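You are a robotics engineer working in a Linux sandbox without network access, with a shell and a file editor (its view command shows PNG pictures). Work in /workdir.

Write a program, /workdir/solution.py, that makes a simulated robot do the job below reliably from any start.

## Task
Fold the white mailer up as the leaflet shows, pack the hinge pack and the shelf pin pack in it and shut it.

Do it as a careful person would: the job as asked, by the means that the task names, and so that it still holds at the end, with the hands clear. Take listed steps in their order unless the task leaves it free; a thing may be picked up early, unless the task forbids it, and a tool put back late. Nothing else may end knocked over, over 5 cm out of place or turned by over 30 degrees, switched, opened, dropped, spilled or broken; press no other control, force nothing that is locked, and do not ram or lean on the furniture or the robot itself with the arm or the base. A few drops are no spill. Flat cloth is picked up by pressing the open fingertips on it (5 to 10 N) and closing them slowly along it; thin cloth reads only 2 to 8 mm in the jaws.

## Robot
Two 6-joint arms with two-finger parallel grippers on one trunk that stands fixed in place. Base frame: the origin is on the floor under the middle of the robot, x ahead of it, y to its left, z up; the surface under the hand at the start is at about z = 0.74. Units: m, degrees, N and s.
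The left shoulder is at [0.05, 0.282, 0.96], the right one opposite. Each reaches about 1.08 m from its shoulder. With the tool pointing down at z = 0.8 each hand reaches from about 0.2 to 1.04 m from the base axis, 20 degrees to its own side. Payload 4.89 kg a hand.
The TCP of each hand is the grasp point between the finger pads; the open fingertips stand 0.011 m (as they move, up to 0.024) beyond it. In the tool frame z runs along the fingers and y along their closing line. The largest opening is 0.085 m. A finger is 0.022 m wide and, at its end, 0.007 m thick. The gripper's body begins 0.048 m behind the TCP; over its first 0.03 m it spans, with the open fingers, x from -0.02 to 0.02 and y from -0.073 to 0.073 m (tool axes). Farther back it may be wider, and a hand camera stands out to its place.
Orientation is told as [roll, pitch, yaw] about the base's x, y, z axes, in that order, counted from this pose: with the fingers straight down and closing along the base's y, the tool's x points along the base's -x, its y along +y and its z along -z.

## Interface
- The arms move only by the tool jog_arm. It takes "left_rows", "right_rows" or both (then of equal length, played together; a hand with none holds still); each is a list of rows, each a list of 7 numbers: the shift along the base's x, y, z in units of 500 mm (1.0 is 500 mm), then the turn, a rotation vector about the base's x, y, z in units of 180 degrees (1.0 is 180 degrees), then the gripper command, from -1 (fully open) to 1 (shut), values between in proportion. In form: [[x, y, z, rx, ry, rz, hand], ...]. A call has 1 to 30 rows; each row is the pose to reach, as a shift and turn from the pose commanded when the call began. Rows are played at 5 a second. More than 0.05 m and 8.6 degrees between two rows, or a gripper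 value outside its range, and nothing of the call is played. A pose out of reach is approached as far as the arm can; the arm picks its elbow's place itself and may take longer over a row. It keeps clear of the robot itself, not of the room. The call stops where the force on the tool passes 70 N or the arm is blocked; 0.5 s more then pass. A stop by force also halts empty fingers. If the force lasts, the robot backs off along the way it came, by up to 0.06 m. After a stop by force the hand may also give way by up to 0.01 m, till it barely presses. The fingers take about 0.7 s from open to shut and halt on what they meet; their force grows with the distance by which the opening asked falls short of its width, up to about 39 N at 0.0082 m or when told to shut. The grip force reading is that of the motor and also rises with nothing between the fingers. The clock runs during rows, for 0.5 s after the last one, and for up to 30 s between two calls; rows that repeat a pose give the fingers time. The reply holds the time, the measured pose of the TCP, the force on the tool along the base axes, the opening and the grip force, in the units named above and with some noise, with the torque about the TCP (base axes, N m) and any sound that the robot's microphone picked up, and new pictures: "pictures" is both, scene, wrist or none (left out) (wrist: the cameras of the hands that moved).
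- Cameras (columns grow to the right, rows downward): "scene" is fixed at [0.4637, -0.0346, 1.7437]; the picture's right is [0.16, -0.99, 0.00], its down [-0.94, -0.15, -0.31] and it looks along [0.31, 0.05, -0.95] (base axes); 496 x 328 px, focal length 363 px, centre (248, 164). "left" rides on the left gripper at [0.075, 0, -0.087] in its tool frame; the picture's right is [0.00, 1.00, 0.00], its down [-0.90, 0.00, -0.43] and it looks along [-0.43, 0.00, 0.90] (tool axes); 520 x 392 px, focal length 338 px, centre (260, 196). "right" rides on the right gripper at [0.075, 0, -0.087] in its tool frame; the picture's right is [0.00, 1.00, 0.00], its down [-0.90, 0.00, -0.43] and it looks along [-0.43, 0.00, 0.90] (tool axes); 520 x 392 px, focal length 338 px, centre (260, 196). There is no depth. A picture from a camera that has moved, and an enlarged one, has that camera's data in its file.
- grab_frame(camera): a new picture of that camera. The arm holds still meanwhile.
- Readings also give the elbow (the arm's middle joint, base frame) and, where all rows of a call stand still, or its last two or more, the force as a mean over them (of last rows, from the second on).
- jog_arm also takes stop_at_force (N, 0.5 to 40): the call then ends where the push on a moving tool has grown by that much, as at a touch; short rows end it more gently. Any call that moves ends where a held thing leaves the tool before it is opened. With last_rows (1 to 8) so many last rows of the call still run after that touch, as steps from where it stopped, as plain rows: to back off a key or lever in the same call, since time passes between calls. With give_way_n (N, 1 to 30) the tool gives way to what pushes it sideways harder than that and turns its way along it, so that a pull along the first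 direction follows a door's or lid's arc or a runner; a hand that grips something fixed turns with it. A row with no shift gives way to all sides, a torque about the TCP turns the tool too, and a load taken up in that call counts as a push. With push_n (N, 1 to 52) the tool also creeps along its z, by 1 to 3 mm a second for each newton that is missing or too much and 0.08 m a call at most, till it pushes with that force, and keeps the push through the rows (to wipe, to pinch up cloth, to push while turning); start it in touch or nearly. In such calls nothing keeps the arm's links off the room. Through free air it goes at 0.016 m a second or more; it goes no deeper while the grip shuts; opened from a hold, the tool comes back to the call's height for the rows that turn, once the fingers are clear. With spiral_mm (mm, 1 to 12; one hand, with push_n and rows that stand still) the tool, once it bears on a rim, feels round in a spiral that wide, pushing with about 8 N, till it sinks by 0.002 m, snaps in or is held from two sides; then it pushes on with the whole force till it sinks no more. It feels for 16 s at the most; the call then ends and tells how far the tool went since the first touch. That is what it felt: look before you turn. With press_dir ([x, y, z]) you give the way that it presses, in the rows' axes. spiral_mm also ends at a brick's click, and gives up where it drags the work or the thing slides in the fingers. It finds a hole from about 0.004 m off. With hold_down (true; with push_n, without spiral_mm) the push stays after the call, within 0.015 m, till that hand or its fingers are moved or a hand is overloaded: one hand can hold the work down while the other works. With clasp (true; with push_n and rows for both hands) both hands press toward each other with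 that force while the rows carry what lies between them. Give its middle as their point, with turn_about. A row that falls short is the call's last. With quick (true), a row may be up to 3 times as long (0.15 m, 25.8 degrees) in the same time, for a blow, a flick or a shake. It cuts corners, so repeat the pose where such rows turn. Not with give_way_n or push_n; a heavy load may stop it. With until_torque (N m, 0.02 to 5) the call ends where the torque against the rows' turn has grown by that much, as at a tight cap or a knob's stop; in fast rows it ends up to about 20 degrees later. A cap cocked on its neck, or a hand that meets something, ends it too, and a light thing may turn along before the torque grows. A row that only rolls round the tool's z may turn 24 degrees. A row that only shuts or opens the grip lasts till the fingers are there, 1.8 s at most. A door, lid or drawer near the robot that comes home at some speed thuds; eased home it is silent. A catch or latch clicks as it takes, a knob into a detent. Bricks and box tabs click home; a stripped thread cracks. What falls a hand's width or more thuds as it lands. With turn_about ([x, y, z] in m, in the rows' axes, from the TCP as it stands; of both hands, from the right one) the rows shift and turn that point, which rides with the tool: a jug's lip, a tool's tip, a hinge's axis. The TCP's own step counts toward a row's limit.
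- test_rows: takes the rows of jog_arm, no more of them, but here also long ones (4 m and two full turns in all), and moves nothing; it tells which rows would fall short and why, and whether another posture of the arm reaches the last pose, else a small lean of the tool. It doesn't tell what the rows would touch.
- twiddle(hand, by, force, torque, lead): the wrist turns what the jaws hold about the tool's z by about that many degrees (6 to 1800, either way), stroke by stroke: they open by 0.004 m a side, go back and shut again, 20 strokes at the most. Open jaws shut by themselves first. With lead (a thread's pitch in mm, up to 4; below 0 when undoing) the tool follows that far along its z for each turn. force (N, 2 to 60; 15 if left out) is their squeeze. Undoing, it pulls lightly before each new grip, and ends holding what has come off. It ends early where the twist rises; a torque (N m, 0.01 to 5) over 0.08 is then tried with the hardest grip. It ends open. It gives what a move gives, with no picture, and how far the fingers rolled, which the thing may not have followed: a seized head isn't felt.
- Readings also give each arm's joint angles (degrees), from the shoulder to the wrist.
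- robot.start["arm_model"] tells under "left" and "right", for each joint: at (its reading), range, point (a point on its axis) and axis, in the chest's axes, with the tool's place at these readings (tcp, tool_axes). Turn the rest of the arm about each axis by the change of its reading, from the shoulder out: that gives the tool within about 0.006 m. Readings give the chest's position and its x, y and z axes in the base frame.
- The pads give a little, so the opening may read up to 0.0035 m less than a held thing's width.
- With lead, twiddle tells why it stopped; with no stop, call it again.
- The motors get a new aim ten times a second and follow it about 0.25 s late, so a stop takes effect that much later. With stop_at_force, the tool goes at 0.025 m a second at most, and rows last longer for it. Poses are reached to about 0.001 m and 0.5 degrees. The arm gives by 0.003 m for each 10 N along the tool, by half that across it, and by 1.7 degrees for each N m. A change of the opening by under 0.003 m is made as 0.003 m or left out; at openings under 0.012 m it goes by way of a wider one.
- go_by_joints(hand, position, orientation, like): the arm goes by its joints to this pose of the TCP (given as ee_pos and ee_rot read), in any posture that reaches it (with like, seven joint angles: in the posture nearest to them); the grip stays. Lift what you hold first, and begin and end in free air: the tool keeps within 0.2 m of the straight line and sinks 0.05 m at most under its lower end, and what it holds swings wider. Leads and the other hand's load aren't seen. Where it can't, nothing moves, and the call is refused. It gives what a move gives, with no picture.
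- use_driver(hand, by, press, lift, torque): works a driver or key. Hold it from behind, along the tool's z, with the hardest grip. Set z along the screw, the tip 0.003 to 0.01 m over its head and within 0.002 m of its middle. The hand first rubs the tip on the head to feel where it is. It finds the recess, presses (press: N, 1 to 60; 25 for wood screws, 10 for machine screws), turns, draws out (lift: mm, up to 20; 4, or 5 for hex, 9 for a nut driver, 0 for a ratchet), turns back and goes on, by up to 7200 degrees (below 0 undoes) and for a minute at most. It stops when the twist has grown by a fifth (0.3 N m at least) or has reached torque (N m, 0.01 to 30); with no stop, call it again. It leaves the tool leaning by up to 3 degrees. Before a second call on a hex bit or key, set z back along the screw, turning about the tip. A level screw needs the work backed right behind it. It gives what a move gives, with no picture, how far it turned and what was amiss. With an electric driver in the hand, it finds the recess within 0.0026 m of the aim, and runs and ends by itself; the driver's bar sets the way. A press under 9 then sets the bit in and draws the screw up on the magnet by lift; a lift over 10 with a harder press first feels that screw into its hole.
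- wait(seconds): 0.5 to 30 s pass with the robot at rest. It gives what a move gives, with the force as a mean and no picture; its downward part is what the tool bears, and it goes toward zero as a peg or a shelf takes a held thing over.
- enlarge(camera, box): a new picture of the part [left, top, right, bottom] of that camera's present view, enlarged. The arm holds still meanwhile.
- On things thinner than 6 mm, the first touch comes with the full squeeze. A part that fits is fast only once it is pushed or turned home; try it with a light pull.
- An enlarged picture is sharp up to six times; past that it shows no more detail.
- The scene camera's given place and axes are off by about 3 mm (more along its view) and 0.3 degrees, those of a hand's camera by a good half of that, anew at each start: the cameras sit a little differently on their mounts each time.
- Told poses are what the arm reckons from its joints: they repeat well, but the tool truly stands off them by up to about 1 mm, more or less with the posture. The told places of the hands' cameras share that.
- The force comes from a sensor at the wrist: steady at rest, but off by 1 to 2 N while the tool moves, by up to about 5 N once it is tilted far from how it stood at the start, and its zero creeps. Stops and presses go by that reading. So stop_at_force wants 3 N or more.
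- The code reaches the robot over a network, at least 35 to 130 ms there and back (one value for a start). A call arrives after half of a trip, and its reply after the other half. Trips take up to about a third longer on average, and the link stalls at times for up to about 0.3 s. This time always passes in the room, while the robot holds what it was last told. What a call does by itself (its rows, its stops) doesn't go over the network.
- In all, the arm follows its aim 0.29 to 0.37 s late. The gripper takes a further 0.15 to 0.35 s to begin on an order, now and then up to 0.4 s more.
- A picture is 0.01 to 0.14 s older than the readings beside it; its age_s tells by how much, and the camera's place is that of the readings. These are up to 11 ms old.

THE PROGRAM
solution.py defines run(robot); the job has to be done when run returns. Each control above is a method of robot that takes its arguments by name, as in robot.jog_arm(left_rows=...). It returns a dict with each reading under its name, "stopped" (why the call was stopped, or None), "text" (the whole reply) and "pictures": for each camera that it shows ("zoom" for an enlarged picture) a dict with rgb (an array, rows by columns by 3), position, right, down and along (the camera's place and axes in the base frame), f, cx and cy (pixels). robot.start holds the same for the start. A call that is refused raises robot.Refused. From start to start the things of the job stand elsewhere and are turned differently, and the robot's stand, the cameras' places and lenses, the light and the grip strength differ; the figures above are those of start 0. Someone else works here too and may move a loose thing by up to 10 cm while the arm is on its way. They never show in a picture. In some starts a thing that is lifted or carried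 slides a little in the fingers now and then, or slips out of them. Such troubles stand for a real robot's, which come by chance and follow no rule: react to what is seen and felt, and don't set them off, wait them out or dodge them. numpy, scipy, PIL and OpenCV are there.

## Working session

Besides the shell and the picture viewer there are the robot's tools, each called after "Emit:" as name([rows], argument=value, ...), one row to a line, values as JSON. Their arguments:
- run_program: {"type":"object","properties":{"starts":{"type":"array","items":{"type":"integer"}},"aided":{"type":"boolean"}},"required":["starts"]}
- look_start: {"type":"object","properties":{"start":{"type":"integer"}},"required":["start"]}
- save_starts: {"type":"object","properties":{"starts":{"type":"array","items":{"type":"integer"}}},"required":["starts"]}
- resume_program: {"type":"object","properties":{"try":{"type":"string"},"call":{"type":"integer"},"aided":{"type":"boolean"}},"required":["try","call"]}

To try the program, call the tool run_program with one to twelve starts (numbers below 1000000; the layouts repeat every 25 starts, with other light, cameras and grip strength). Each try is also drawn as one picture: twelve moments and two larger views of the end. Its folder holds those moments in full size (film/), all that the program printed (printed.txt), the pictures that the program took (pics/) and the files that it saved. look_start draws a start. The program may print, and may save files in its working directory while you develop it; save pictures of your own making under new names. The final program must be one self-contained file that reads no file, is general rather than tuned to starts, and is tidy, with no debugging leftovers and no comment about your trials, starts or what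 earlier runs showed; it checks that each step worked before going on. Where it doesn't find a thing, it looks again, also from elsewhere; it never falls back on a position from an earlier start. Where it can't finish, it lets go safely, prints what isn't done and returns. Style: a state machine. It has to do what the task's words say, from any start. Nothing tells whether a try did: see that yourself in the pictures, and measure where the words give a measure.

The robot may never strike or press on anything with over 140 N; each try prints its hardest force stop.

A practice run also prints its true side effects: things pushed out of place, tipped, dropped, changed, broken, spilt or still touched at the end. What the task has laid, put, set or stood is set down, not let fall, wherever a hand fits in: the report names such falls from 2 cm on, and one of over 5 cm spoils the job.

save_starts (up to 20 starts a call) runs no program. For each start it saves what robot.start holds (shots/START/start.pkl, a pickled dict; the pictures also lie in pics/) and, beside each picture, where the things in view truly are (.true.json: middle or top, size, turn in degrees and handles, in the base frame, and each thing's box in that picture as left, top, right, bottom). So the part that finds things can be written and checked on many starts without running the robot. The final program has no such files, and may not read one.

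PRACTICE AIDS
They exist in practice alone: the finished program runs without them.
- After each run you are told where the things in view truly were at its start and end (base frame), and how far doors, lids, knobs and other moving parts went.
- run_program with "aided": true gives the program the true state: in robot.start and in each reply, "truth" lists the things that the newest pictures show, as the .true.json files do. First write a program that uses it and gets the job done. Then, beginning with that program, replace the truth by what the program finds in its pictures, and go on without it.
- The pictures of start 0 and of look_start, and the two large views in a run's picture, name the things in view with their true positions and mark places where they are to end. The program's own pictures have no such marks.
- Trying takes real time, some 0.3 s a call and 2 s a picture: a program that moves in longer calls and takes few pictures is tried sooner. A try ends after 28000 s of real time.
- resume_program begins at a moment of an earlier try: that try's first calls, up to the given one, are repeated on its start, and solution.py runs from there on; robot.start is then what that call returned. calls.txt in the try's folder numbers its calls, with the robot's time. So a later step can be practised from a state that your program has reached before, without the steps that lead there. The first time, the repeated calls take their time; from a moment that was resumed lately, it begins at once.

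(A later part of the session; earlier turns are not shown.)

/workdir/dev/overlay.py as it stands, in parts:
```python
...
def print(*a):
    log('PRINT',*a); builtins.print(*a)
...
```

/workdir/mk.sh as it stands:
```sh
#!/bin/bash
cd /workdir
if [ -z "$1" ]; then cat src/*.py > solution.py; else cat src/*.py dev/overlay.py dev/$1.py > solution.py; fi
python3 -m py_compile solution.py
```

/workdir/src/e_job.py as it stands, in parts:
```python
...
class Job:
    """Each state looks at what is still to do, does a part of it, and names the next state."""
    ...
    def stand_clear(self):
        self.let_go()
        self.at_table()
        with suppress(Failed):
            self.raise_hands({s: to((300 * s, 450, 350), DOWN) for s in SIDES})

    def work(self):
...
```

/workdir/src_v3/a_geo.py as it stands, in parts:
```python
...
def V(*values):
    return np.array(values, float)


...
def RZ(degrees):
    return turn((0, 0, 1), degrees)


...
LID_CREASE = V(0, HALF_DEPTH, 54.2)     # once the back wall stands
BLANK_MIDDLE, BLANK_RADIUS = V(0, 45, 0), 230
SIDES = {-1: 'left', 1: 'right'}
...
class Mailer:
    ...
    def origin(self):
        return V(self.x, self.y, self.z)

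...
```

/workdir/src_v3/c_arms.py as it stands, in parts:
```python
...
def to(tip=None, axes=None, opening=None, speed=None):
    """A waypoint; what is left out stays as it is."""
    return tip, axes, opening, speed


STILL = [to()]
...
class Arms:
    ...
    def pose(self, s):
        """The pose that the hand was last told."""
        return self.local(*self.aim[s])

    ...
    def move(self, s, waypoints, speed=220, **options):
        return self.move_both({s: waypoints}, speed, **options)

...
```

```bash
cd /workdir && cat > dev/onblank.py <<'E'
_sd=Job.set_down; DONE=set()
def _s(self,s,name,tilt,width):
    if name not in DONE:
        arms=self.arms; origin,axes=arms.origin,arms.axes
        spot=self.mailer.origin()+RZ(self.mailer.yaw)@V(*[(0,20,0),(60,150,0)][len(DONE)]); DONE.add(name)
        tip=arms.pose(s)[0]; goal=(spot-origin)@axes
        arms.move(s,[to((goal[0],goal[1],tip[2]-8))]+STILL,150); arms.move(s,[to(opening=width+20)]+STILL*4+[to((goal[0],goal[1],tip[2]+20))]); arms.move(s,[to(opening=0)]+STILL*2)
    return _sd(self,s,name,tilt,width)
Job.set_down=_s
def run(robot):
    job=Job(robot); job.align=None
    try: job.work()
    except GivenUp as e: print('GIVEN UP',e); job.stand_clear()
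E
cat dev/vis.py | head -20; (cat dev/vis.py dev/onblank.py) > dev/x.py; ./mk.sh x; echo built
```

```text
def agreement(views, mailer, reach=2):
    rims = [Rim(view, mailer) for view in views]
    st = np.concatenate([rim.match(mailer, reach)[2][rim.facing] for rim in rims])
    return len(st), st.sum()

built
```

Emit:
run_program(starts=[1054,1046,1044,1061], aided=true)

```text
start 1054: the program ran to its end; ended at 68 s after 74 calls; force stops 0; side effects: none; picture: runs/083_start1054/film.png
truly, at the start (base frame, m): white mailer middle [0.732, -0.009, 0.741], turned 148.0 degrees; hinge pack middle [0.765, 0.38, 0.749], turned 3.0 degrees; white mailer inside top [0.73, -0.012, 0.743], turned 148.0 degrees; shelf pin pack middle [0.971, -0.128, 0.749], turned 83.0 degrees; white mailer left lid wing middle [0.739, -0.197, 0.741], turned to 0.0 degrees (shut 90.0, open 0.0); white mailer tuck flap middle [0.611, -0.201, 0.741], turned to -0.0 degrees (shut 90.0, open 0.0); white mailer lid middle [0.65, -0.14, 0.741], turned to -0.0 degrees (shut 90.0, open 0.0); white mailer left back ear middle [0.791, -0.136, 0.741], turned to 0.0 degrees (shut 90.0, open 0.0); white mailer back wall middle [0.691, -0.075, 0.741], turned to -0.0 degrees (shut 90.0, open 0.0); white mailer right lid wing middle [0.56, -0.084, 0.741], turned to 0.0 degrees (shut 90.0, open 0.0); white mailer left outer wall middle [0.838, -0.076, 0.741], turned to -0.0 degrees (shut 90.0, open 0.0); white mailer left wall top middle [0.863, -0.092, 0.741], turned to -0.0 degrees (shut 90.0, open 0.0); white mailer left inner wall middle [0.888, -0.107, 0.741], turned to -0.0 degrees (shut 90.0, open 0.0); white mailer right front ear middle [0.674, 0.118, 0.741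], turned to -0.0 degrees (shut 90.0, open 0.0); white mailer right back ear middle [0.592, -0.011, 0.741], turned to 0.0 degrees (shut 90.0, open 0.0); white mailer right inner wall middle [0.577, 0.089, 0.741], turned to 0.0 degrees (shut 90.0, open 0.0)
truly, at the end (base frame, m): white mailer middle [0.732, -0.009, 0.741], turned 148.0 degrees; hinge pack middle [0.765, 0.38, 0.749], turned 3.0 degrees; white mailer inside top [0.73, -0.012, 0.743], turned 148.0 degrees; shelf pin pack middle [0.655, -0.385, 0.749], turned 0.0 degrees; white mailer tuck flap middle [0.611, -0.201, 0.742], turned to -0.0 degrees (shut 90.0, open 0.0); white mailer left lid wing middle [0.739, -0.197, 0.741], turned to 0.0 degrees (shut 90.0, open 0.0); white mailer lid middle [0.65, -0.14, 0.741], turned to -0.0 degrees (shut 90.0, open 0.0); white mailer front wall middle [0.774, 0.057, 0.741], turned to -0.0 degrees (shut 90.0, open 0.0); white mailer right front ear middle [0.674, 0.118, 0.741], turned to -0.0 degrees (shut 90.0, open 0.0); white mailer left back ear middle [0.791, -0.136, 0.741], turned to 0.0 degrees (shut 90.0, open 0.0); white mailer right lid wing middle [0.56, -0.084, 0.741], turned to 0.0 degrees (shut 90.0, open 0.0); white mailer left front ear middle [0.872, -0.007, 0.741], turned to 0.0 degrees (shut 90.0, open 0.0); white mailer back wall middle [0.691, -0.075, 0.741], turned to 0.0 degrees (shut 90.0, open 0.0); white mailer right outer wall middle [0.627, 0.058, 0.741], turned to 0.0 degrees (shut 90.0, open 0.0); white mailer right wall top middle [0.601, 0.074, 0.741], turned to -0.0 degrees (shut 90.0, open 0.0); white mailer right inner wall middle [0.577, 0.089, 0.742], turned to -0.0 degrees (shut 90.0, open 0.0)
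truly, parts that move: white mailer left lid wing turns from 90 (shut) to 0 (open) degrees: 0 at the start, 0 to 0 on the way, 0 at the end; white mailer tuck flap turns from 90 (shut) to 0 (open) degrees: -0 at the start, -0 to -0 on the way, -0 at the end; white mailer lid turns from 90 (shut) to 0 (open) degrees: -0 at the start, -0 to -0 on the way, -0 at the end; white mailer left back ear turns from 90 (shut) to 0 (open) degrees: 0 at the start, 0 to 0 on the way, 0 at the end; white mailer back wall turns from 90 (shut) to 0 (open) degrees: -0 at the start, -0 to -0 on the way, 0 at the end; white mailer right lid wing turns from 90 (shut) to 0 (open) degrees: 0 at the start, 0 to 0 on the way, 0 at the end; white mailer left outer wall turns from 90 (shut) to 0 (open) degrees: -0 at the start, -0 to -0 on the way, 0 at the end; white mailer left wall top turns from 90 (shut) to 0 (open) degrees: -0 at the start, -0 to -0 on the way, -0 at the end
In "make_room", the shelf pin pack is not between the fingers.

start 1046: the program ran to its end; ended at 109 s after 100 calls; force stops 0; side effects: none; picture: runs/083_start1046/film.png
truly, at the start (base frame, m): white mailer middle [0.736, 0.048, 0.741], turned 134.0 degrees; hinge pack middle [0.749, 0.268, 0.749], turned -119.0 degrees; white mailer inside top [0.733, 0.045, 0.743], turned 134.0 degrees; shelf pin pack middle [0.658, -0.264, 0.749], turned 22.0 degrees; white mailer tuck flap middle [0.572, -0.109, 0.741], turned to -0.0 degrees (shut 90.0, open 0.0); white mailer left lid wing middle [0.698, -0.136, 0.741], turned to 0.0 degrees (shut 90.0, open 0.0); white mailer right inner wall middle [0.609, 0.181, 0.741], turned to 0.0 degrees (shut 90.0, open 0.0); white mailer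 right front ear middle [0.71, 0.186, 0.741], turned to -0.0 degrees (shut 90.0, open 0.0); white mailer right wall top middle [0.629, 0.16, 0.741], turned to -0.0 degrees (shut 90.0, open 0.0); white mailer lid middle [0.625, -0.059, 0.741], turned to -0.0 degrees (shut 90.0, open 0.0); white mailer right outer wall middle [0.649, 0.138, 0.741], turned to -0.0 degrees (shut 90.0, open 0.0); white mailer left back ear middle [0.762, -0.09, 0.741], turned to 0.0 degrees (shut 90.0, open 0.0); white mailer right lid wing middle [0.551, 0.017, 0.741], turned to 0.0 degrees (shut 90.0, open 0.0); white mailer back wall middle [0.68, -0.006, 0.741], turned to -0.0 degrees (shut 90.0, open 0.0); white mailer right back ear middle [0.599, 0.08, 0.741], turned to 0.0 degrees (shut 90.0, open 0.0); white mailer front wall middle [0.792, 0.102, 0.741], turned to 0.0 degrees (shut 90.0, open 0.0)
truly, at the end (base frame, m): white mailer middle [0.737, 0.048, 0.742], turned 134.0 degrees; hinge pack middle [0.605, 0.385, 0.749], turned -180.0 degrees; white mailer inside top [0.734, 0.045, 0.743], turned 134.0 degrees; shelf pin pack middle [0.607, -0.384, 0.749], turned 1.0 degrees; white mailer right inner wall middle [0.609, 0.181, 0.742], turned to -0.0 degrees (shut 90.0, open 0.0); white mailer right wall top middle [0.629, 0.16, 0.742], turned to 0.0 degrees (shut 90.0, open 0.0); white mailer right front ear middle [0.711, 0.185, 0.742], turned to 0.1 degrees (shut 90.0, open 0.0); white mailer right outer wall middle [0.65, 0.138, 0.742], turned to 0.1 degrees (shut 90.0, open 0.0); white mailer left lid wing middle [0.698, -0.136, 0.742], turned to 0.0 degrees (shut 90.0, open 0.0); white mailer tuck flap middle [0.573, -0.109, 0.742], turned to 0.2 degrees (shut 90.0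, open 0.0); white mailer right back ear middle [0.6, 0.079, 0.742], turned to 0.0 degrees (shut 90.0, open 0.0); white mailer lid middle [0.625, -0.059, 0.742], turned to 0.0 degrees (shut 90.0, open 0.0); white mailer left back ear middle [0.762, -0.09, 0.742], turned to 0.0 degrees (shut 90.0, open 0.0); white mailer front wall middle [0.793, 0.102, 0.742], turned to 0.0 degrees (shut 90.0, open 0.0); white mailer right lid wing middle [0.551, 0.017, 0.742], turned to 0.0 degrees (shut 90.0, open 0.0); white mailer back wall middle [0.68, -0.006, 0.742], turned to -0.0 degrees (shut 90.0, open 0.0)
truly, parts that move: white mailer tuck flap turns from 90 (shut) to 0 (open) degrees: -0 at the start, -0 to 0.2 on the way, 0.2 at the end; white mailer left lid wing turns from 90 (shut) to 0 (open) degrees: 0 at the start, 0 to 0 on the way, 0 at the end; white mailer right inner wall turns from 90 (shut) to 0 (open) degrees: 0 at the start, 0 to 0 on the way, -0 at the end; white mailer right front ear turns from 90 (shut) to 0 (open) degrees: -0 at the start, -0 to 0.1 on the way, 0.1 at the end; white mailer right wall top turns from 90 (shut) to 0 (open) degrees: -0 at the start, -0 to -0 on the way, 0 at the end; white mailer lid turns from 90 (shut) to 0 (open) degrees: -0 at the start, -0.2 to -0 on the way, 0 at the end; white mailer right outer wall turns from 90 (shut) to 0 (open) degrees: -0 at the start, -0 to 0.1 on the way, 0.1 at the end; white mailer left back ear turns from 90 (shut) to 0 (open) degrees: 0 at the start, 0 to 0 on the way, 0 at the end
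In "make_room", the hinge pack is not between the fingers.
In "make_room", the shelf pin pack is not between the fingers.

start 1044: the program ran to its end; ended at 66 s after 55 calls; force stops 0; side effects: none; picture: runs/083_start1044/film.png
truly, at the start (base frame, m): white mailer middle [0.867, -0.136, 0.741], turned 87.0 degrees; hinge pack middle [0.927, 0.248, 0.749], turned -49.0 degrees; white mailer inside top [0.863, -0.136, 0.743], turned 87.0 degrees; shelf pin pack middle [0.972, -0.445, 0.749], turned 142.0 degrees; white mailer left lid wing middle [0.707, -0.234, 0.741], turned to 0.0 degrees (shut 90.0, open 0.0); white mailer left back ear middle [0.784, -0.249, 0.741], turned to 0.0 degrees (shut 90.0, open 0.0); white mailer left inner wall middle [0.857, -0.32, 0.741], turned to 0.0 degrees (shut 90.0, open 0.0); white mailer left wall top middle [0.859, -0.291, 0.741], turned to -0.0 degrees (shut 90.0, open 0.0); white mailer right lid wing middle [0.718, -0.022, 0.741], turned to 0.0 degrees (shut 90.0, open 0.0); white mailer left outer wall middle [0.861, -0.261, 0.741], turned to -0.0 degrees (shut 90.0, open 0.0); white mailer tuck flap middle [0.641, -0.124, 0.741], turned to -0.0 degrees (shut 90.0, open 0.0); white mailer lid middle [0.713, -0.128, 0.741], turned to -0.0 degrees (shut 90.0, open 0.0); white mailer back wall middle [0.789, -0.132, 0.741], turned to -0.0 degrees (shut 90.0, open 0.0); white mailer right back ear middle [0.798, -0.015, 0.741], turned to 0.0 degrees (shut 90.0, open 0.0); white mailer left front ear middle [0.937, -0.258, 0.741], turned to -0.0 degrees (shut 90.0, open 0.0)
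truly, at the end (base frame, m): white mailer middle [0.867, -0.136, 0.741], turned 87.0 degrees; hinge pack middle [0.708, -0.385, 0.749], turned 0.0 degrees; white mailer inside top [0.863, -0.136, 0.743], turned 87.0 degrees; shelf pin pack middle [0.972, -0.445, 0.749], turned 142.0 degrees; white mailer left lid wing middle [0.707, -0.234, 0.742], turned to -0.0 degrees (shut 90.0, open 0.0); white mailer left back ear middle [0.784, -0.249, 0.742], turned to 0.0 degrees (shut 90.0, open 0.0); white mailer left inner wall middle [0.857, -0.32, 0.742], turned to -0.0 degrees (shut 90.0, open 0.0); white mailer left wall top middle [0.859, -0.291, 0.742], turned to -0.0 degrees (shut 90.0, open 0.0); white mailer left outer wall middle [0.86, -0.261, 0.741], turned to 0.0 degrees (shut 90.0, open 0.0); white mailer lid middle [0.713, -0.128, 0.742], turned to -0.0 degrees (shut 90.0, open 0.0); white mailer tuck flap middle [0.64, -0.124, 0.742], turned to -0.0 degrees (shut 90.0, open 0.0); white mailer back wall middle [0.789, -0.132, 0.742], turned to 0.0 degrees (shut 90.0, open 0.0); white mailer left front ear middle [0.937, -0.258, 0.742], turned to 0.0 degrees (shut 90.0, open 0.0); white mailer right inner wall middle [0.878, 0.047, 0.742], turned to -0.0 degrees (shut 90.0, open 0.0); white mailer right wall top middle [0.876, 0.018, 0.742], turned to -0.0 degrees (shut 90.0, open 0.0); white mailer right outer wall middle [0.874, -0.012, 0.741], turned to 0.0 degrees (shut 90.0, open 0.0)
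truly, parts that move: white mailer left lid wing turns from 90 (shut) to 0 (open) degrees: 0 at the start, 0 to 0 on the way, -0 at the end; white mailer left back ear turns from 90 (shut) to 0 (open) degrees: 0 at the start, 0 to 0 on the way, 0 at the end; white mailer left inner wall turns from 90 (shut) to 0 (open) degrees: 0 at the start, 0 to 0 on the way, -0 at the end; white mailer left wall top turns from 90 (shut) to 0 (open) degrees: -0 at the start, -0 to -0 on the way, -0 at the end; white mailer right lid wing turns from 90 (shut) to 0 (open) degrees: 0 at the start, 0 to 0 on the way, -0 at the end; white mailer left outer wall turns from 90 (shut) to 0 (open) degrees: -0 at the start, -0 to -0 on the way, 0 at the end; white mailer tuck flap turns from 90 (shut) to 0 (open) degrees: -0 at the start, -0 to -0 on the way, -0 at the end; white mailer lid turns from 90 (shut) to 0 (open) degrees: -0 at the start, -0 to -0 on the way, -0 at the end
In "make_room", the hinge pack is not between the fingers.

start 1061: the program ran to its end; ended at 119 s after 107 calls; force stops 0; side effects: none; picture: runs/083_start1061/film.png
truly, at the start (base frame, m): white mailer middle [0.734, -0.09, 0.741], turned 118.0 degrees; hinge pack middle [0.693, 0.184, 0.749], turned -161.0 degrees; white mailer inside top [0.731, -0.092, 0.743], turned 118.0 degrees; shelf pin pack middle [0.791, -0.346, 0.749], turned -9.0 degrees; white mailer left lid wing middle [0.647, -0.256, 0.741], turned to 0.0 degrees (shut 90.0, open 0.0); white mailer left back ear middle [0.722, -0.229, 0.741], turned to 0.0 degrees (shut 90.0, open 0.0); white mailer right inner wall middle [0.648, 0.072, 0.741], turned to 0.0 degrees (shut 90.0, open 0.0); white mailer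 left inner wall middle [0.821, -0.252, 0.741], turned to -0.0 degrees (shut 90.0, open 0.0); white mailer right wall top middle [0.661, 0.047, 0.741], turned to 0.0 degrees (shut 90.0, open 0.0); white mailer left wall top middle [0.807, -0.227, 0.741], turned to -0.0 degrees (shut 90.0, open 0.0); white mailer left outer wall middle [0.793, -0.2, 0.741], turned to -0.0 degrees (shut 90.0, open 0.0); white mailer right outer wall middle [0.675, 0.02, 0.741], turned to -0.0 degrees (shut 90.0, open 0.0); white mailer right back ear middle [0.612, -0.022, 0.741], turned to 0.0 degrees (shut 90.0, open 0.0); white mailer tuck flap middle [0.534, -0.197, 0.741], turned to -0.0 degrees (shut 90.0, open 0.0); white mailer lid middle [0.598, -0.162, 0.741], turned to -0.0 degrees (shut 90.0, open 0.0); white mailer right front ear middle [0.747, 0.05, 0.741], turned to -0.0 degrees (shut 90.0, open 0.0)
truly, at the end (base frame, m): white mailer middle [0.734, -0.09, 0.741], turned 118.0 degrees; hinge pack middle [0.659, -0.384, 0.749], turned -180.0 degrees; white mailer inside top [0.731, -0.092, 0.743], turned 118.0 degrees; shelf pin pack middle [0.778, -0.385, 0.749], turned 0.0 degrees; white mailer left inner wall middle [0.821, -0.252, 0.742], turned to -0.0 degrees (shut 90.0, open 0.0); white mailer left back ear middle [0.722, -0.23, 0.741], turned to 0.0 degrees (shut 90.0, open 0.0); white mailer left wall top middle [0.807, -0.227, 0.742], turned to -0.0 degrees (shut 90.0, open 0.0); white mailer left lid wing middle [0.647, -0.257, 0.742], turned to 0.0 degrees (shut 90.0, open 0.0); white mailer left outer wall middle [0.793, -0.2, 0.742], turned to 0.0 degrees (shut 90.0, open 0.0); white mailer left front ear middle [0.857, -0.158, 0.742], turned to 0.0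 degrees (shut 90.0, open 0.0); white mailer lid middle [0.598, -0.163, 0.742], turned to 0.0 degrees (shut 90.0, open 0.0); white mailer back wall middle [0.665, -0.127, 0.741], turned to -0.0 degrees (shut 90.0, open 0.0); white mailer right inner wall middle [0.648, 0.072, 0.742], turned to -0.0 degrees (shut 90.0, open 0.0); white mailer right wall top middle [0.661, 0.047, 0.742], turned to -0.0 degrees (shut 90.0, open 0.0); white mailer tuck flap middle [0.534, -0.197, 0.742], turned to -0.0 degrees (shut 90.0, open 0.0); white mailer right outer wall middle [0.675, 0.02, 0.742], turned to 0.0 degrees (shut 90.0, open 0.0)
truly, parts that move: white mailer left lid wing turns from 90 (shut) to 0 (open) degrees: 0 at the start, 0 to 0 on the way, 0 at the end; white mailer left back ear turns from 90 (shut) to 0 (open) degrees: 0 at the start, 0 to 0 on the way, 0 at the end; white mailer right inner wall turns from 90 (shut) to 0 (open) degrees: 0 at the start, 0 to 0 on the way, -0 at the end; white mailer left inner wall turns from 90 (shut) to 0 (open) degrees: -0 at the start, -0 to -0 on the way, -0 at the end; white mailer right wall top turns from 90 (shut) to 0 (open) degrees: 0 at the start, 0 to 0 on the way, -0 at the end; white mailer left wall top turns from 90 (shut) to 0 (open) degrees: -0 at the start, -0 to -0 on the way, -0 at the end; white mailer left outer wall turns from 90 (shut) to 0 (open) degrees: -0 at the start, -0 to -0 on the way, 0 at the end; white mailer right outer wall turns from 90 (shut) to 0 (open) degrees: -0 at the start, -0 to -0 on the way, 0 at the end
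In "make_room", the hinge pack is not between the fingers.
In "make_room", the shelf pin pack is not between the fingers.
```

```bash
cd /workdir && ./mk.sh && awk 'length>120' solution.py | wc -l; grep -nE 'truth|TRUTH|[^.]log\(|DROP|DONE|open\(|pickle|debug|TODO' solution.py; cp solution.py keep_v4.py; rm -rf src_v4; cp -r src src_v4; python3 - <<'E'
import ast,re
src=open('/workdir/solution.py').read(); t=ast.parse(src)
names=[n.name for n in ast.walk(t) if isinstance(n,(ast.FunctionDef,ast.ClassDef))]
for n in t.body:
    if isinstance(n,ast.Assign):
        for x in ast.walk(n.targets[0]):
            if isinstance(x,ast.Name): names.append(x.id)
print('unused:',[n for n in set(names) if len(re.findall(r'\b'+n+r'\b',src))<2])
E
```

```text
0
unused: ['BLANK_RADIUS', 'run']
```

Emit:
run_program(starts=[1054], aided=false)

```text
start 1054: the program ran to its end; ended at 553 s after 267 calls; force stops 0; side effects: none; picture: runs/084_start1054/film.png
truly, at the start (base frame, m): white mailer middle [0.732, -0.009, 0.741], turned 148.0 degrees; hinge pack middle [0.765, 0.38, 0.749], turned 3.0 degrees; white mailer inside top [0.73, -0.012, 0.743], turned 148.0 degrees; shelf pin pack middle [0.971, -0.128, 0.749], turned 83.0 degrees; white mailer left lid wing middle [0.739, -0.197, 0.741], turned to 0.0 degrees (shut 90.0, open 0.0); white mailer tuck flap middle [0.611, -0.201, 0.741], turned to -0.0 degrees (shut 90.0, open 0.0); white mailer lid middle [0.65, -0.14, 0.741], turned to -0.0 degrees (shut 90.0, open 0.0); white mailer left back ear middle [0.791, -0.136, 0.741], turned to 0.0 degrees (shut 90.0, open 0.0); white mailer back wall middle [0.691, -0.075, 0.741], turned to -0.0 degrees (shut 90.0, open 0.0); white mailer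 right lid wing middle [0.56, -0.084, 0.741], turned to 0.0 degrees (shut 90.0, open 0.0); white mailer left outer wall middle [0.838, -0.076, 0.741], turned to -0.0 degrees (shut 90.0, open 0.0); white mailer left wall top middle [0.863, -0.092, 0.741], turned to -0.0 degrees (shut 90.0, open 0.0); white mailer left inner wall middle [0.888, -0.107, 0.741], turned to -0.0 degrees (shut 90.0, open 0.0); white mailer right front ear middle [0.674, 0.118, 0.741], turned to -0.0 degrees (shut 90.0, open 0.0); white mailer right back ear middle [0.592, -0.011, 0.741], turned to 0.0 degrees (shut 90.0, open 0.0); white mailer right inner wall middle [0.577, 0.089, 0.741], turned to 0.0 degrees (shut 90.0, open 0.0)
truly, at the end (base frame, m): white mailer middle [0.647, 0.004, 0.741], turned -89.0 degrees; shelf pin pack middle [0.652, -0.026, 0.752], turned 1.0 degrees; white mailer right wall top middle [0.65, -0.092, 0.794], turned to 91.6 degrees (shut 90.0, open 0.0); white mailer lid middle [0.648, 0.004, 0.792], turned to 91.3 degrees (shut 90.0, open 0.0); white mailer right lid wing middle [0.65, -0.081, 0.773], turned to 96.3 degrees (shut 90.0, open 0.0); white mailer right inner wall middle [0.65, -0.088, 0.769], turned to 87.7 degrees (shut 90.0, open 0.0); white mailer right outer wall middle [0.65, -0.095, 0.768], turned to 89.5 degrees (shut 90.0, open 0.0); white mailer left wall top middle [0.645, 0.099, 0.794], turned to 93.9 degrees (shut 90.0, open 0.0); white mailer front wall middle [0.596, 0.002, 0.768], turned to 89.2 degrees (shut 90.0, open 0.0); white mailer tuck flap middle [0.599, 0.003, 0.767], turned to 88.2 degrees (shut 90.0, open 0.0); white mailer left front ear middle [0.616, 0.098, 0.767], turned to 89.4 degrees (shut 90.0, open 0.0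); white mailer back wall middle [0.698, 0.005, 0.768], turned to 91.3 degrees (shut 90.0, open 0.0); white mailer left lid wing middle [0.646, 0.089, 0.773], turned to 95.9 degrees (shut 90.0, open 0.0); white mailer left inner wall middle [0.645, 0.095, 0.768], turned to 85.4 degrees (shut 90.0, open 0.0); white mailer left outer wall middle [0.645, 0.102, 0.768], turned to 89.5 degrees (shut 90.0, open 0.0); white mailer left back ear middle [0.674, 0.099, 0.766], turned to 89.4 degrees (shut 90.0, open 0.0)
truly, parts that move: white mailer left lid wing turns from 90 (shut) to 0 (open) degrees: 0 at the start, 0 to 164 on the way, 95.9 at the end; white mailer tuck flap turns from 90 (shut) to 0 (open) degrees: -0 at the start, -5.6 to 118.3 on the way, 88.2 at the end; white mailer lid turns from 90 (shut) to 0 (open) degrees: -0 at the start, -29.5 to 91.4 on the way, 91.3 at the end; white mailer left back ear turns from 90 (shut) to 0 (open) degrees: 0 at the start, -6.4 to 164.5 on the way, 89.4 at the end; white mailer back wall turns from 90 (shut) to 0 (open) degrees: -0 at the start, -0.2 to 137.7 on the way, 91.3 at the end; white mailer right lid wing turns from 90 (shut) to 0 (open) degrees: 0 at the start, 0 to 164.6 on the way, 96.3 at the end; white mailer left outer wall turns from 90 (shut) to 0 (open) degrees: -0 at the start, -0 to 90.5 on the way, 89.5 at the end; white mailer left wall top turns from 90 (shut) to 0 (open) degrees: -0 at the start, -0 to 98.9 on the way, 93.9 at the end
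The mailer is folded, packed and shut.
```

```bash
cd /workdir && sed -i 's/^BLANK_MIDDLE, BLANK_RADIUS = V(0, 45, 0), 230$/BLANK_MIDDLE = V(0, 45, 0)/' src/a_geo.py && ./mk.sh && grep -n BLANK_ solution.py | head -3; cp solution.py keep_v4.py; rm -rf src_v4; cp -r src src_v4; md5sum solution.py
```

```text
66:BLANK_MIDDLE = V(0, 45, 0)
1281:        middle = self.mailer.origin() + RZ(self.mailer.yaw) @ BLANK_MIDDLE
1282:        return V(self.edge + OVERHANGING + BLANK_MIDDLE[1], 0, self.z) - middle
e60eba598297f7822ea55d91641f7396  solution.py
```

Emit:
resume_program(try="082_start1054", call=39, aided=false)

```text
start 1054: the program ran to its end; ended at 580 s after 250 calls; force stops 0; side effects: none; picture: runs/085_start1054/film.png
truly, at the start (base frame, m): white mailer middle [0.732, -0.009, 0.741], turned 148.0 degrees; hinge pack middle [0.765, 0.38, 0.749], turned 3.0 degrees; white mailer inside top [0.73, -0.012, 0.743], turned 148.0 degrees; shelf pin pack middle [0.971, -0.128, 0.749], turned 83.0 degrees; white mailer left lid wing middle [0.739, -0.197, 0.741], turned to 0.0 degrees (shut 90.0, open 0.0); white mailer tuck flap middle [0.611, -0.201, 0.741], turned to -0.0 degrees (shut 90.0, open 0.0); white mailer lid middle [0.65, -0.14, 0.741], turned to -0.0 degrees (shut 90.0, open 0.0); white mailer left back ear middle [0.791, -0.136, 0.741], turned to 0.0 degrees (shut 90.0, open 0.0); white mailer back wall middle [0.691, -0.075, 0.741], turned to -0.0 degrees (shut 90.0, open 0.0); white mailer right lid wing middle [0.56, -0.084, 0.741], turned to 0.0 degrees (shut 90.0, open 0.0); white mailer left outer wall middle [0.838, -0.076, 0.741], turned to -0.0 degrees (shut 90.0, open 0.0); white mailer left wall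 top middle [0.863, -0.092, 0.741], turned to -0.0 degrees (shut 90.0, open 0.0); white mailer left inner wall middle [0.888, -0.107, 0.741], turned to -0.0 degrees (shut 90.0, open 0.0); white mailer right front ear middle [0.674, 0.118, 0.741], turned to -0.0 degrees (shut 90.0, open 0.0); white mailer right back ear middle [0.592, -0.011, 0.741], turned to 0.0 degrees (shut 90.0, open 0.0); white mailer right inner wall middle [0.577, 0.089, 0.741], turned to 0.0 degrees (shut 90.0, open 0.0)
truly, at the end (base frame, m): white mailer middle [0.645, 0.002, 0.741], turned -90.0 degrees; shelf pin pack middle [0.649, -0.027, 0.752], turned 0.0 degrees; white mailer right wall top middle [0.644, -0.093, 0.794], turned to 90.8 degrees (shut 90.0, open 0.0); white mailer lid middle [0.645, 0.002, 0.792], turned to 91.3 degrees (shut 90.0, open 0.0); white mailer right lid wing middle [0.645, -0.083, 0.773], turned to 95.6 degrees (shut 90.0, open 0.0); white mailer right inner wall middle [0.644, -0.089, 0.769], turned to 88.4 degrees (shut 90.0, open 0.0); white mailer right outer wall middle [0.644, -0.096, 0.768], turned to 89.5 degrees (shut 90.0, open 0.0); white mailer left wall top middle [0.645, 0.097, 0.794], turned to 92.7 degrees (shut 90.0, open 0.0); white mailer front wall middle [0.593, 0.002, 0.768], turned to 89.1 degrees (shut 90.0, open 0.0); white mailer tuck flap middle [0.596, 0.002, 0.767], turned to 88.2 degrees (shut 90.0, open 0.0); white mailer left front ear middle [0.616, 0.097, 0.767], turned to 89.4 degrees (shut 90.0, open 0.0); white mailer back wall middle [0.696, 0.002, 0.768], turned to 91.3 degrees (shut 90.0, open 0.0); white mailer left lid wing middle [0.646, 0.087, 0.773], turned to 95.8 degrees (shut 90.0, open 0.0); white mailer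 left inner wall middle [0.645, 0.094, 0.768], turned to 86.5 degrees (shut 90.0, open 0.0); white mailer left outer wall middle [0.645, 0.101, 0.768], turned to 89.5 degrees (shut 90.0, open 0.0)
truly, parts that move: white mailer left lid wing turns from 90 (shut) to 0 (open) degrees: 0 at the start, 0 to 163.9 on the way, 95.8 at the end; white mailer tuck flap turns from 90 (shut) to 0 (open) degrees: -0 at the start, -5.6 to 120.1 on the way, 88.2 at the end; white mailer lid turns from 90 (shut) to 0 (open) degrees: -0 at the start, -30 to 91.3 on the way, 91.3 at the end; white mailer left back ear turns from 90 (shut) to 0 (open) degrees: 0 at the start, -6.5 to 162.4 on the way, 89.4 at the end; white mailer back wall turns from 90 (shut) to 0 (open) degrees: -0 at the start, -0.1 to 137.8 on the way, 91.3 at the end; white mailer right lid wing turns from 90 (shut) to 0 (open) degrees: 0 at the start, 0 to 164.2 on the way, 95.6 at the end; white mailer left outer wall turns from 90 (shut) to 0 (open) degrees: -0 at the start, -0 to 90.5 on the way, 89.5 at the end; white mailer left wall top turns from 90 (shut) to 0 (open) degrees: -0 at the start, -0 to 98.8 on the way, 92.7 at the end
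The mailer is folded, packed and shut.
```

Emit:
run_program(starts=[1064,2001,2003,2004,2007,2009,2012,2014,2016,2019,2021,2023], aided=false)

```text
start 1064: the program ran to its end; ended at 583 s after 268 calls; force stops 1, the hardest at 70 N; side effects: none; picture: runs/086_start1064/film.png
truly, at the start (base frame, m): white mailer middle [0.871, 0.059, 0.741], turned 116.0 degrees; hinge pack middle [0.863, 0.273, 0.749], turned 118.0 degrees; white mailer inside top [0.868, 0.057, 0.743], turned 116.0 degrees; shelf pin pack middle [0.832, -0.308, 0.749], turned 62.0 degrees; white mailer left lid wing middle [0.779, -0.105, 0.741], turned to 0.0 degrees (shut 90.0, open 0.0); white mailer right inner wall middle [0.79, 0.223, 0.741], turned to 0.0 degrees (shut 90.0, open 0.0); white mailer tuck flap middle [0.668, -0.042, 0.741], turned to -0.0 degrees (shut 90.0, open 0.0); white mailer left back ear middle [0.855, -0.08, 0.741], turned to 0.0 degrees (shut 90.0, open 0.0); white mailer right wall top middle [0.802, 0.197, 0.741], turned to -0.0 degrees (shut 90.0, open 0.0); white mailer lid middle [0.733, -0.01, 0.741], turned to -0.0 degrees (shut 90.0, open 0.0); white mailer right outer wall middle [0.816, 0.171, 0.741], turned to -0.0 degrees (shut 90.0, open 0.0); white mailer right back ear middle [0.751, 0.13, 0.741], turned to 0.0 degrees (shut 90.0, open 0.0); white mailer right front ear middle [0.888, 0.198, 0.741], turned to -0.0 degrees (shut 90.0, open 0.0); white mailer back wall middle [0.801, 0.024, 0.741], turned to -0.0 degrees (shut 90.0, open 0.0); white mailer left inner wall middle [0.953, -0.106, 0.741], turned to 0.0 degrees (shut 90.0, open 0.0); white mailer left wall top middle [0.94, -0.08, 0.741], turned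 to -0.0 degrees (shut 90.0, open 0.0)
truly, at the end (base frame, m): white mailer middle [0.694, 0.0, 0.741], turned -89.0 degrees; white mailer right wall top middle [0.695, -0.095, 0.794], turned to 91.6 degrees (shut 90.0, open 0.0); white mailer lid middle [0.694, 0.0, 0.792], turned to 91.3 degrees (shut 90.0, open 0.0); white mailer right lid wing middle [0.696, -0.085, 0.773], turned to 94.5 degrees (shut 90.0, open 0.0); white mailer right inner wall middle [0.695, -0.091, 0.769], turned to 87.6 degrees (shut 90.0, open 0.0); white mailer right outer wall middle [0.695, -0.098, 0.768], turned to 89.5 degrees (shut 90.0, open 0.0); white mailer left wall top middle [0.692, 0.096, 0.794], turned to 93.6 degrees (shut 90.0, open 0.0); white mailer front wall middle [0.642, 0.0, 0.768], turned to 89.1 degrees (shut 90.0, open 0.0); white mailer tuck flap middle [0.645, 0.0, 0.767], turned to 88.2 degrees (shut 90.0, open 0.0); white mailer left front ear middle [0.662, 0.095, 0.767], turned to 89.4 degrees (shut 90.0, open 0.0); white mailer back wall middle [0.744, 0.001, 0.768], turned to 91.4 degrees (shut 90.0, open 0.0); white mailer left lid wing middle [0.693, 0.085, 0.773], turned to 97.2 degrees (shut 90.0, open 0.0); white mailer left inner wall middle [0.692, 0.092, 0.768], turned to 85.6 degrees (shut 90.0, open 0.0); white mailer left outer wall middle [0.692, 0.099, 0.768], turned to 89.5 degrees (shut 90.0, open 0.0)
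truly, parts that move: white mailer left lid wing turns from 90 (shut) to 0 (open) degrees: 0 at the start, 0 to 166.1 on the way, 97.2 at the end; white mailer right inner wall turns from 90 (shut) to 0 (open) degrees: 0 at the start, 0 to 109 on the way, 87.6 at the end; white mailer tuck flap turns from 90 (shut) to 0 (open) degrees: -0 at the start, -4.4 to 121.3 on the way, 88.2 at the end; white mailer left back ear turns from 90 (shut) to 0 (open) degrees: 0 at the start, -6 to 162.3 on the way, 89.4 at the end; white mailer right wall top turns from 90 (shut) to 0 (open) degrees: -0 at the start, -0 to 98.7 on the way, 91.6 at the end; white mailer lid turns from 90 (shut) to 0 (open) degrees: -0 at the start, -30.9 to 91.3 on the way, 91.3 at the end; white mailer right outer wall turns from 90 (shut) to 0 (open) degrees: -0 at the start, -0 to 90.5 on the way, 89.5 at the end; white mailer right back ear turns from 90 (shut) to 0 (open) degrees: 0 at the start, -6 to 160.6 on the way, 89.4 at the end
The mailer is folded, packed and shut.

start 2001: the program ran to its end; ended at 542 s after 266 calls; force stops 0; side effects: none; picture: runs/086_start2001/film.png
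truly, at the start (base frame, m): white mailer middle [0.667, 0.011, 0.741], turned -76.0 degrees; hinge pack middle [0.775, 0.277, 0.749], turned -5.0 degrees; white mailer inside top [0.671, 0.012, 0.743], turned -76.0 degrees; shelf pin pack middle [0.895, -0.24, 0.749], turned 44.0 degrees; white mailer right front ear middle [0.621, -0.121, 0.741], turned to -0.0 degrees (shut 90.0, open 0.0); white mailer left inner wall middle [0.624, 0.19, 0.741], turned to 0.0 degrees (shut 90.0, open 0.0); white mailer left wall top middle [0.631, 0.162, 0.741], turned to -0.0 degrees (shut 90.0, open 0.0); white mailer front wall middle [0.592, -0.007, 0.741], turned to 0.0 degrees (shut 90.0, open 0.0); white mailer right wall top middle [0.704, -0.139, 0.741], turned to -0.0 degrees (shut 90.0, open 0.0); white mailer right outer wall middle [0.697, -0.11, 0.741], turned to -0.0 degrees (shut 90.0, open 0.0); white mailer right inner wall middle [0.711, -0.167, 0.741], turned to 0.0 degrees (shut 90.0, open 0.0); white mailer left outer wall middle [0.638, 0.133, 0.741], turned to -0.0 degrees (shut 90.0, open 0.0); white mailer left front ear middle [0.565, 0.107, 0.741], turned to -0.0 degrees (shut 90.0, open 0.0); white mailer left back ear middle [0.714, 0.143, 0.741], turned to 0.0 degrees (shut 90.0, open 0.0); white mailer right back ear middle [0.77, -0.084, 0.741], turned to 0.0 degrees (shut 90.0, open 0.0); white mailer left lid wing middle [0.793, 0.151, 0.741], turned to 0.0 degrees (shut 90.0, open 0.0)
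truly, at the end (base frame, m): white mailer middle [0.646, -0.002, 0.741], turned -94.0 degrees; hinge pack middle [0.652, 0.028, 0.752], turned -4.0 degrees; white mailer right wall top middle [0.64, -0.097, 0.795], turned to 85.9 degrees (shut 90.0, open 0.0); white mailer lid middle [0.646, -0.002, 0.792], turned to 91.2 degrees (shut 90.0, open 0.0); white mailer right lid wing middle [0.641, -0.087, 0.773], turned to 95.1 degrees (shut 90.0, open 0.0); white mailer right inner wall middle [0.64, -0.093, 0.769], turned to 93.3 degrees (shut 90.0, open 0.0); white mailer right outer wall middle [0.639, -0.1, 0.768], turned to 89.5 degrees (shut 90.0, open 0.0); white mailer left wall top middle [0.652, 0.093, 0.795], turned to 86.8 degrees (shut 90.0, open 0.0); white mailer front wall middle [0.594, 0.002, 0.768], turned to 89.0 degrees (shut 90.0, open 0.0); white mailer tuck flap middle [0.597, 0.002, 0.767], turned to 88.3 degrees (shut 90.0, open 0.0); white mailer left front ear middle [0.622, 0.095, 0.767], turned to 89.4 degrees (shut 90.0, open 0.0); white mailer back wall middle [0.697, -0.005, 0.768], turned to 91.4 degrees (shut 90.0, open 0.0); white mailer left lid wing middle [0.652, 0.084, 0.773], turned to 94.4 degrees (shut 90.0, open 0.0); white mailer left inner wall middle [0.652, 0.09, 0.769], turned to 92.4 degrees (shut 90.0, open 0.0); white mailer left outer wall middle [0.652, 0.097, 0.768], turned to 89.5 degrees (shut 90.0, open 0.0)
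truly, parts that move: white mailer right front ear turns from 90 (shut) to 0 (open) degrees: -0 at the start, -34.2 to 163.7 on the way, 89.4 at the end; white mailer left inner wall turns from 90 (shut) to 0 (open) degrees: 0 at the start, 0 to 108.3 on the way, 92.4 at the end; white mailer left wall top turns from 90 (shut) to 0 (open) degrees: -0 at the start, -0 to 98.8 on the way, 86.8 at the end; white mailer front wall turns from 90 (shut) to 0 (open) degrees: 0 at the start, -2.1 to 148.3 on the way, 89 at the end; white mailer right wall top turns from 90 (shut) to 0 (open) degrees: -0 at the start, -0 to 98.2 on the way, 85.9 at the end; white mailer right outer wall turns from 90 (shut) to 0 (open) degrees: -0 at the start, -0 to 90.5 on the way, 89.5 at the end; white mailer right inner wall turns from 90 (shut) to 0 (open) degrees: 0 at the start, 0 to 109.3 on the way, 93.3 at the end; white mailer left outer wall turns from 90 (shut) to 0 (open) degrees: -0 at the start, -0 to 90.5 on the way, 89.5 at the end
In "pack", the hinge pack is not between the fingers.
The mailer is folded, packed and shut.

start 2003: the program ran to its end; ended at 568 s after 260 calls; force stops 0; side effects: none; picture: runs/086_start2003/film.png
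truly, at the start (base frame, m): white mailer middle [0.777, 0.101, 0.741], turned -136.0 degrees; hinge pack middle [0.626, 0.276, 0.749], turned -171.0 degrees; white mailer inside top [0.78, 0.098, 0.743], turned -136.0 degrees; shelf pin pack middle [0.728, -0.237, 0.749], turned -144.0 degrees; white mailer front wall middle [0.723, 0.157, 0.741], turned to 0.0 degrees (shut 90.0, open 0.0); white mailer left front ear middle [0.809, 0.237, 0.741], turned to -0.0 degrees (shut 90.0, open 0.0); white mailer right front ear middle [0.639, 0.075, 0.741], turned to -0.0 degrees (shut 90.0, open 0.0); white mailer right lid wing middle [0.807, -0.085, 0.741], turned to 0.0 degrees (shut 90.0, open 0.0); white mailer right inner wall middle [0.644, -0.026, 0.741], turned to 0.0 degrees (shut 90.0, open 0.0); white mailer right back ear middle [0.745, -0.036, 0.741], turned to 0.0 degrees (shut 90.0, open 0.0); white mailer left outer wall middle [0.867, 0.187, 0.741], turned to -0.0 degrees (shut 90.0, open 0.0); white mailer right outer wall middle [0.687, 0.014, 0.741], turned to -0.0 degrees (shut 90.0, open 0.0); white mailer right wall top middle [0.665, -0.006, 0.741], turned to -0.0 degrees (shut 90.0, open 0.0); white mailer left wall top middle [0.889, 0.208, 0.741], turned to -0.0 degrees (shut 90.0, open 0.0); white mailer left inner wall middle [0.91, 0.228, 0.741], turned to 0.0 degrees (shut 90.0, open 0.0); white mailer back wall middle [0.831, 0.044, 0.741], turned to -0.0 degrees (shut 90.0, open 0.0)
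truly, at the end (base frame, m): white mailer middle [0.646, 0.0, 0.741], turned -91.0 degrees; white mailer right wall top middle [0.645, -0.095, 0.794], turned to 91.9 degrees (shut 90.0, open 0.0); white mailer lid middle [0.647, 0.0, 0.792], turned to 91.4 degrees (shut 90.0, open 0.0); white mailer right lid wing middle [0.646, -0.086, 0.773], turned to 94.1 degrees (shut 90.0, open 0.0); white mailer right inner wall middle [0.645, -0.091, 0.769], turned to 87.3 degrees (shut 90.0, open 0.0); white mailer right outer wall middle [0.645, -0.098, 0.768], turned to 89.5 degrees (shut 90.0, open 0.0); white mailer left wall top middle [0.648, 0.095, 0.794], turned to 93.3 degrees (shut 90.0, open 0.0); white mailer front wall middle [0.595, 0.001, 0.768], turned to 89.2 degrees (shut 90.0, open 0.0); white mailer tuck flap middle [0.598, 0.001, 0.767], turned to 88.1 degrees (shut 90.0, open 0.0); white mailer left front ear middle [0.618, 0.096, 0.767], turned to 89.4 degrees (shut 90.0, open 0.0); white mailer back wall middle [0.697, -0.001, 0.768], turned to 91.3 degrees (shut 90.0, open 0.0); white mailer left lid wing middle [0.648, 0.085, 0.773], turned to 97.2 degrees (shut 90.0, open 0.0); white mailer left inner wall middle [0.648, 0.091, 0.768], turned to 85.9 degrees (shut 90.0, open 0.0); white mailer left outer wall middle [0.648, 0.099, 0.768], turned to 89.5 degrees (shut 90.0, open 0.0)
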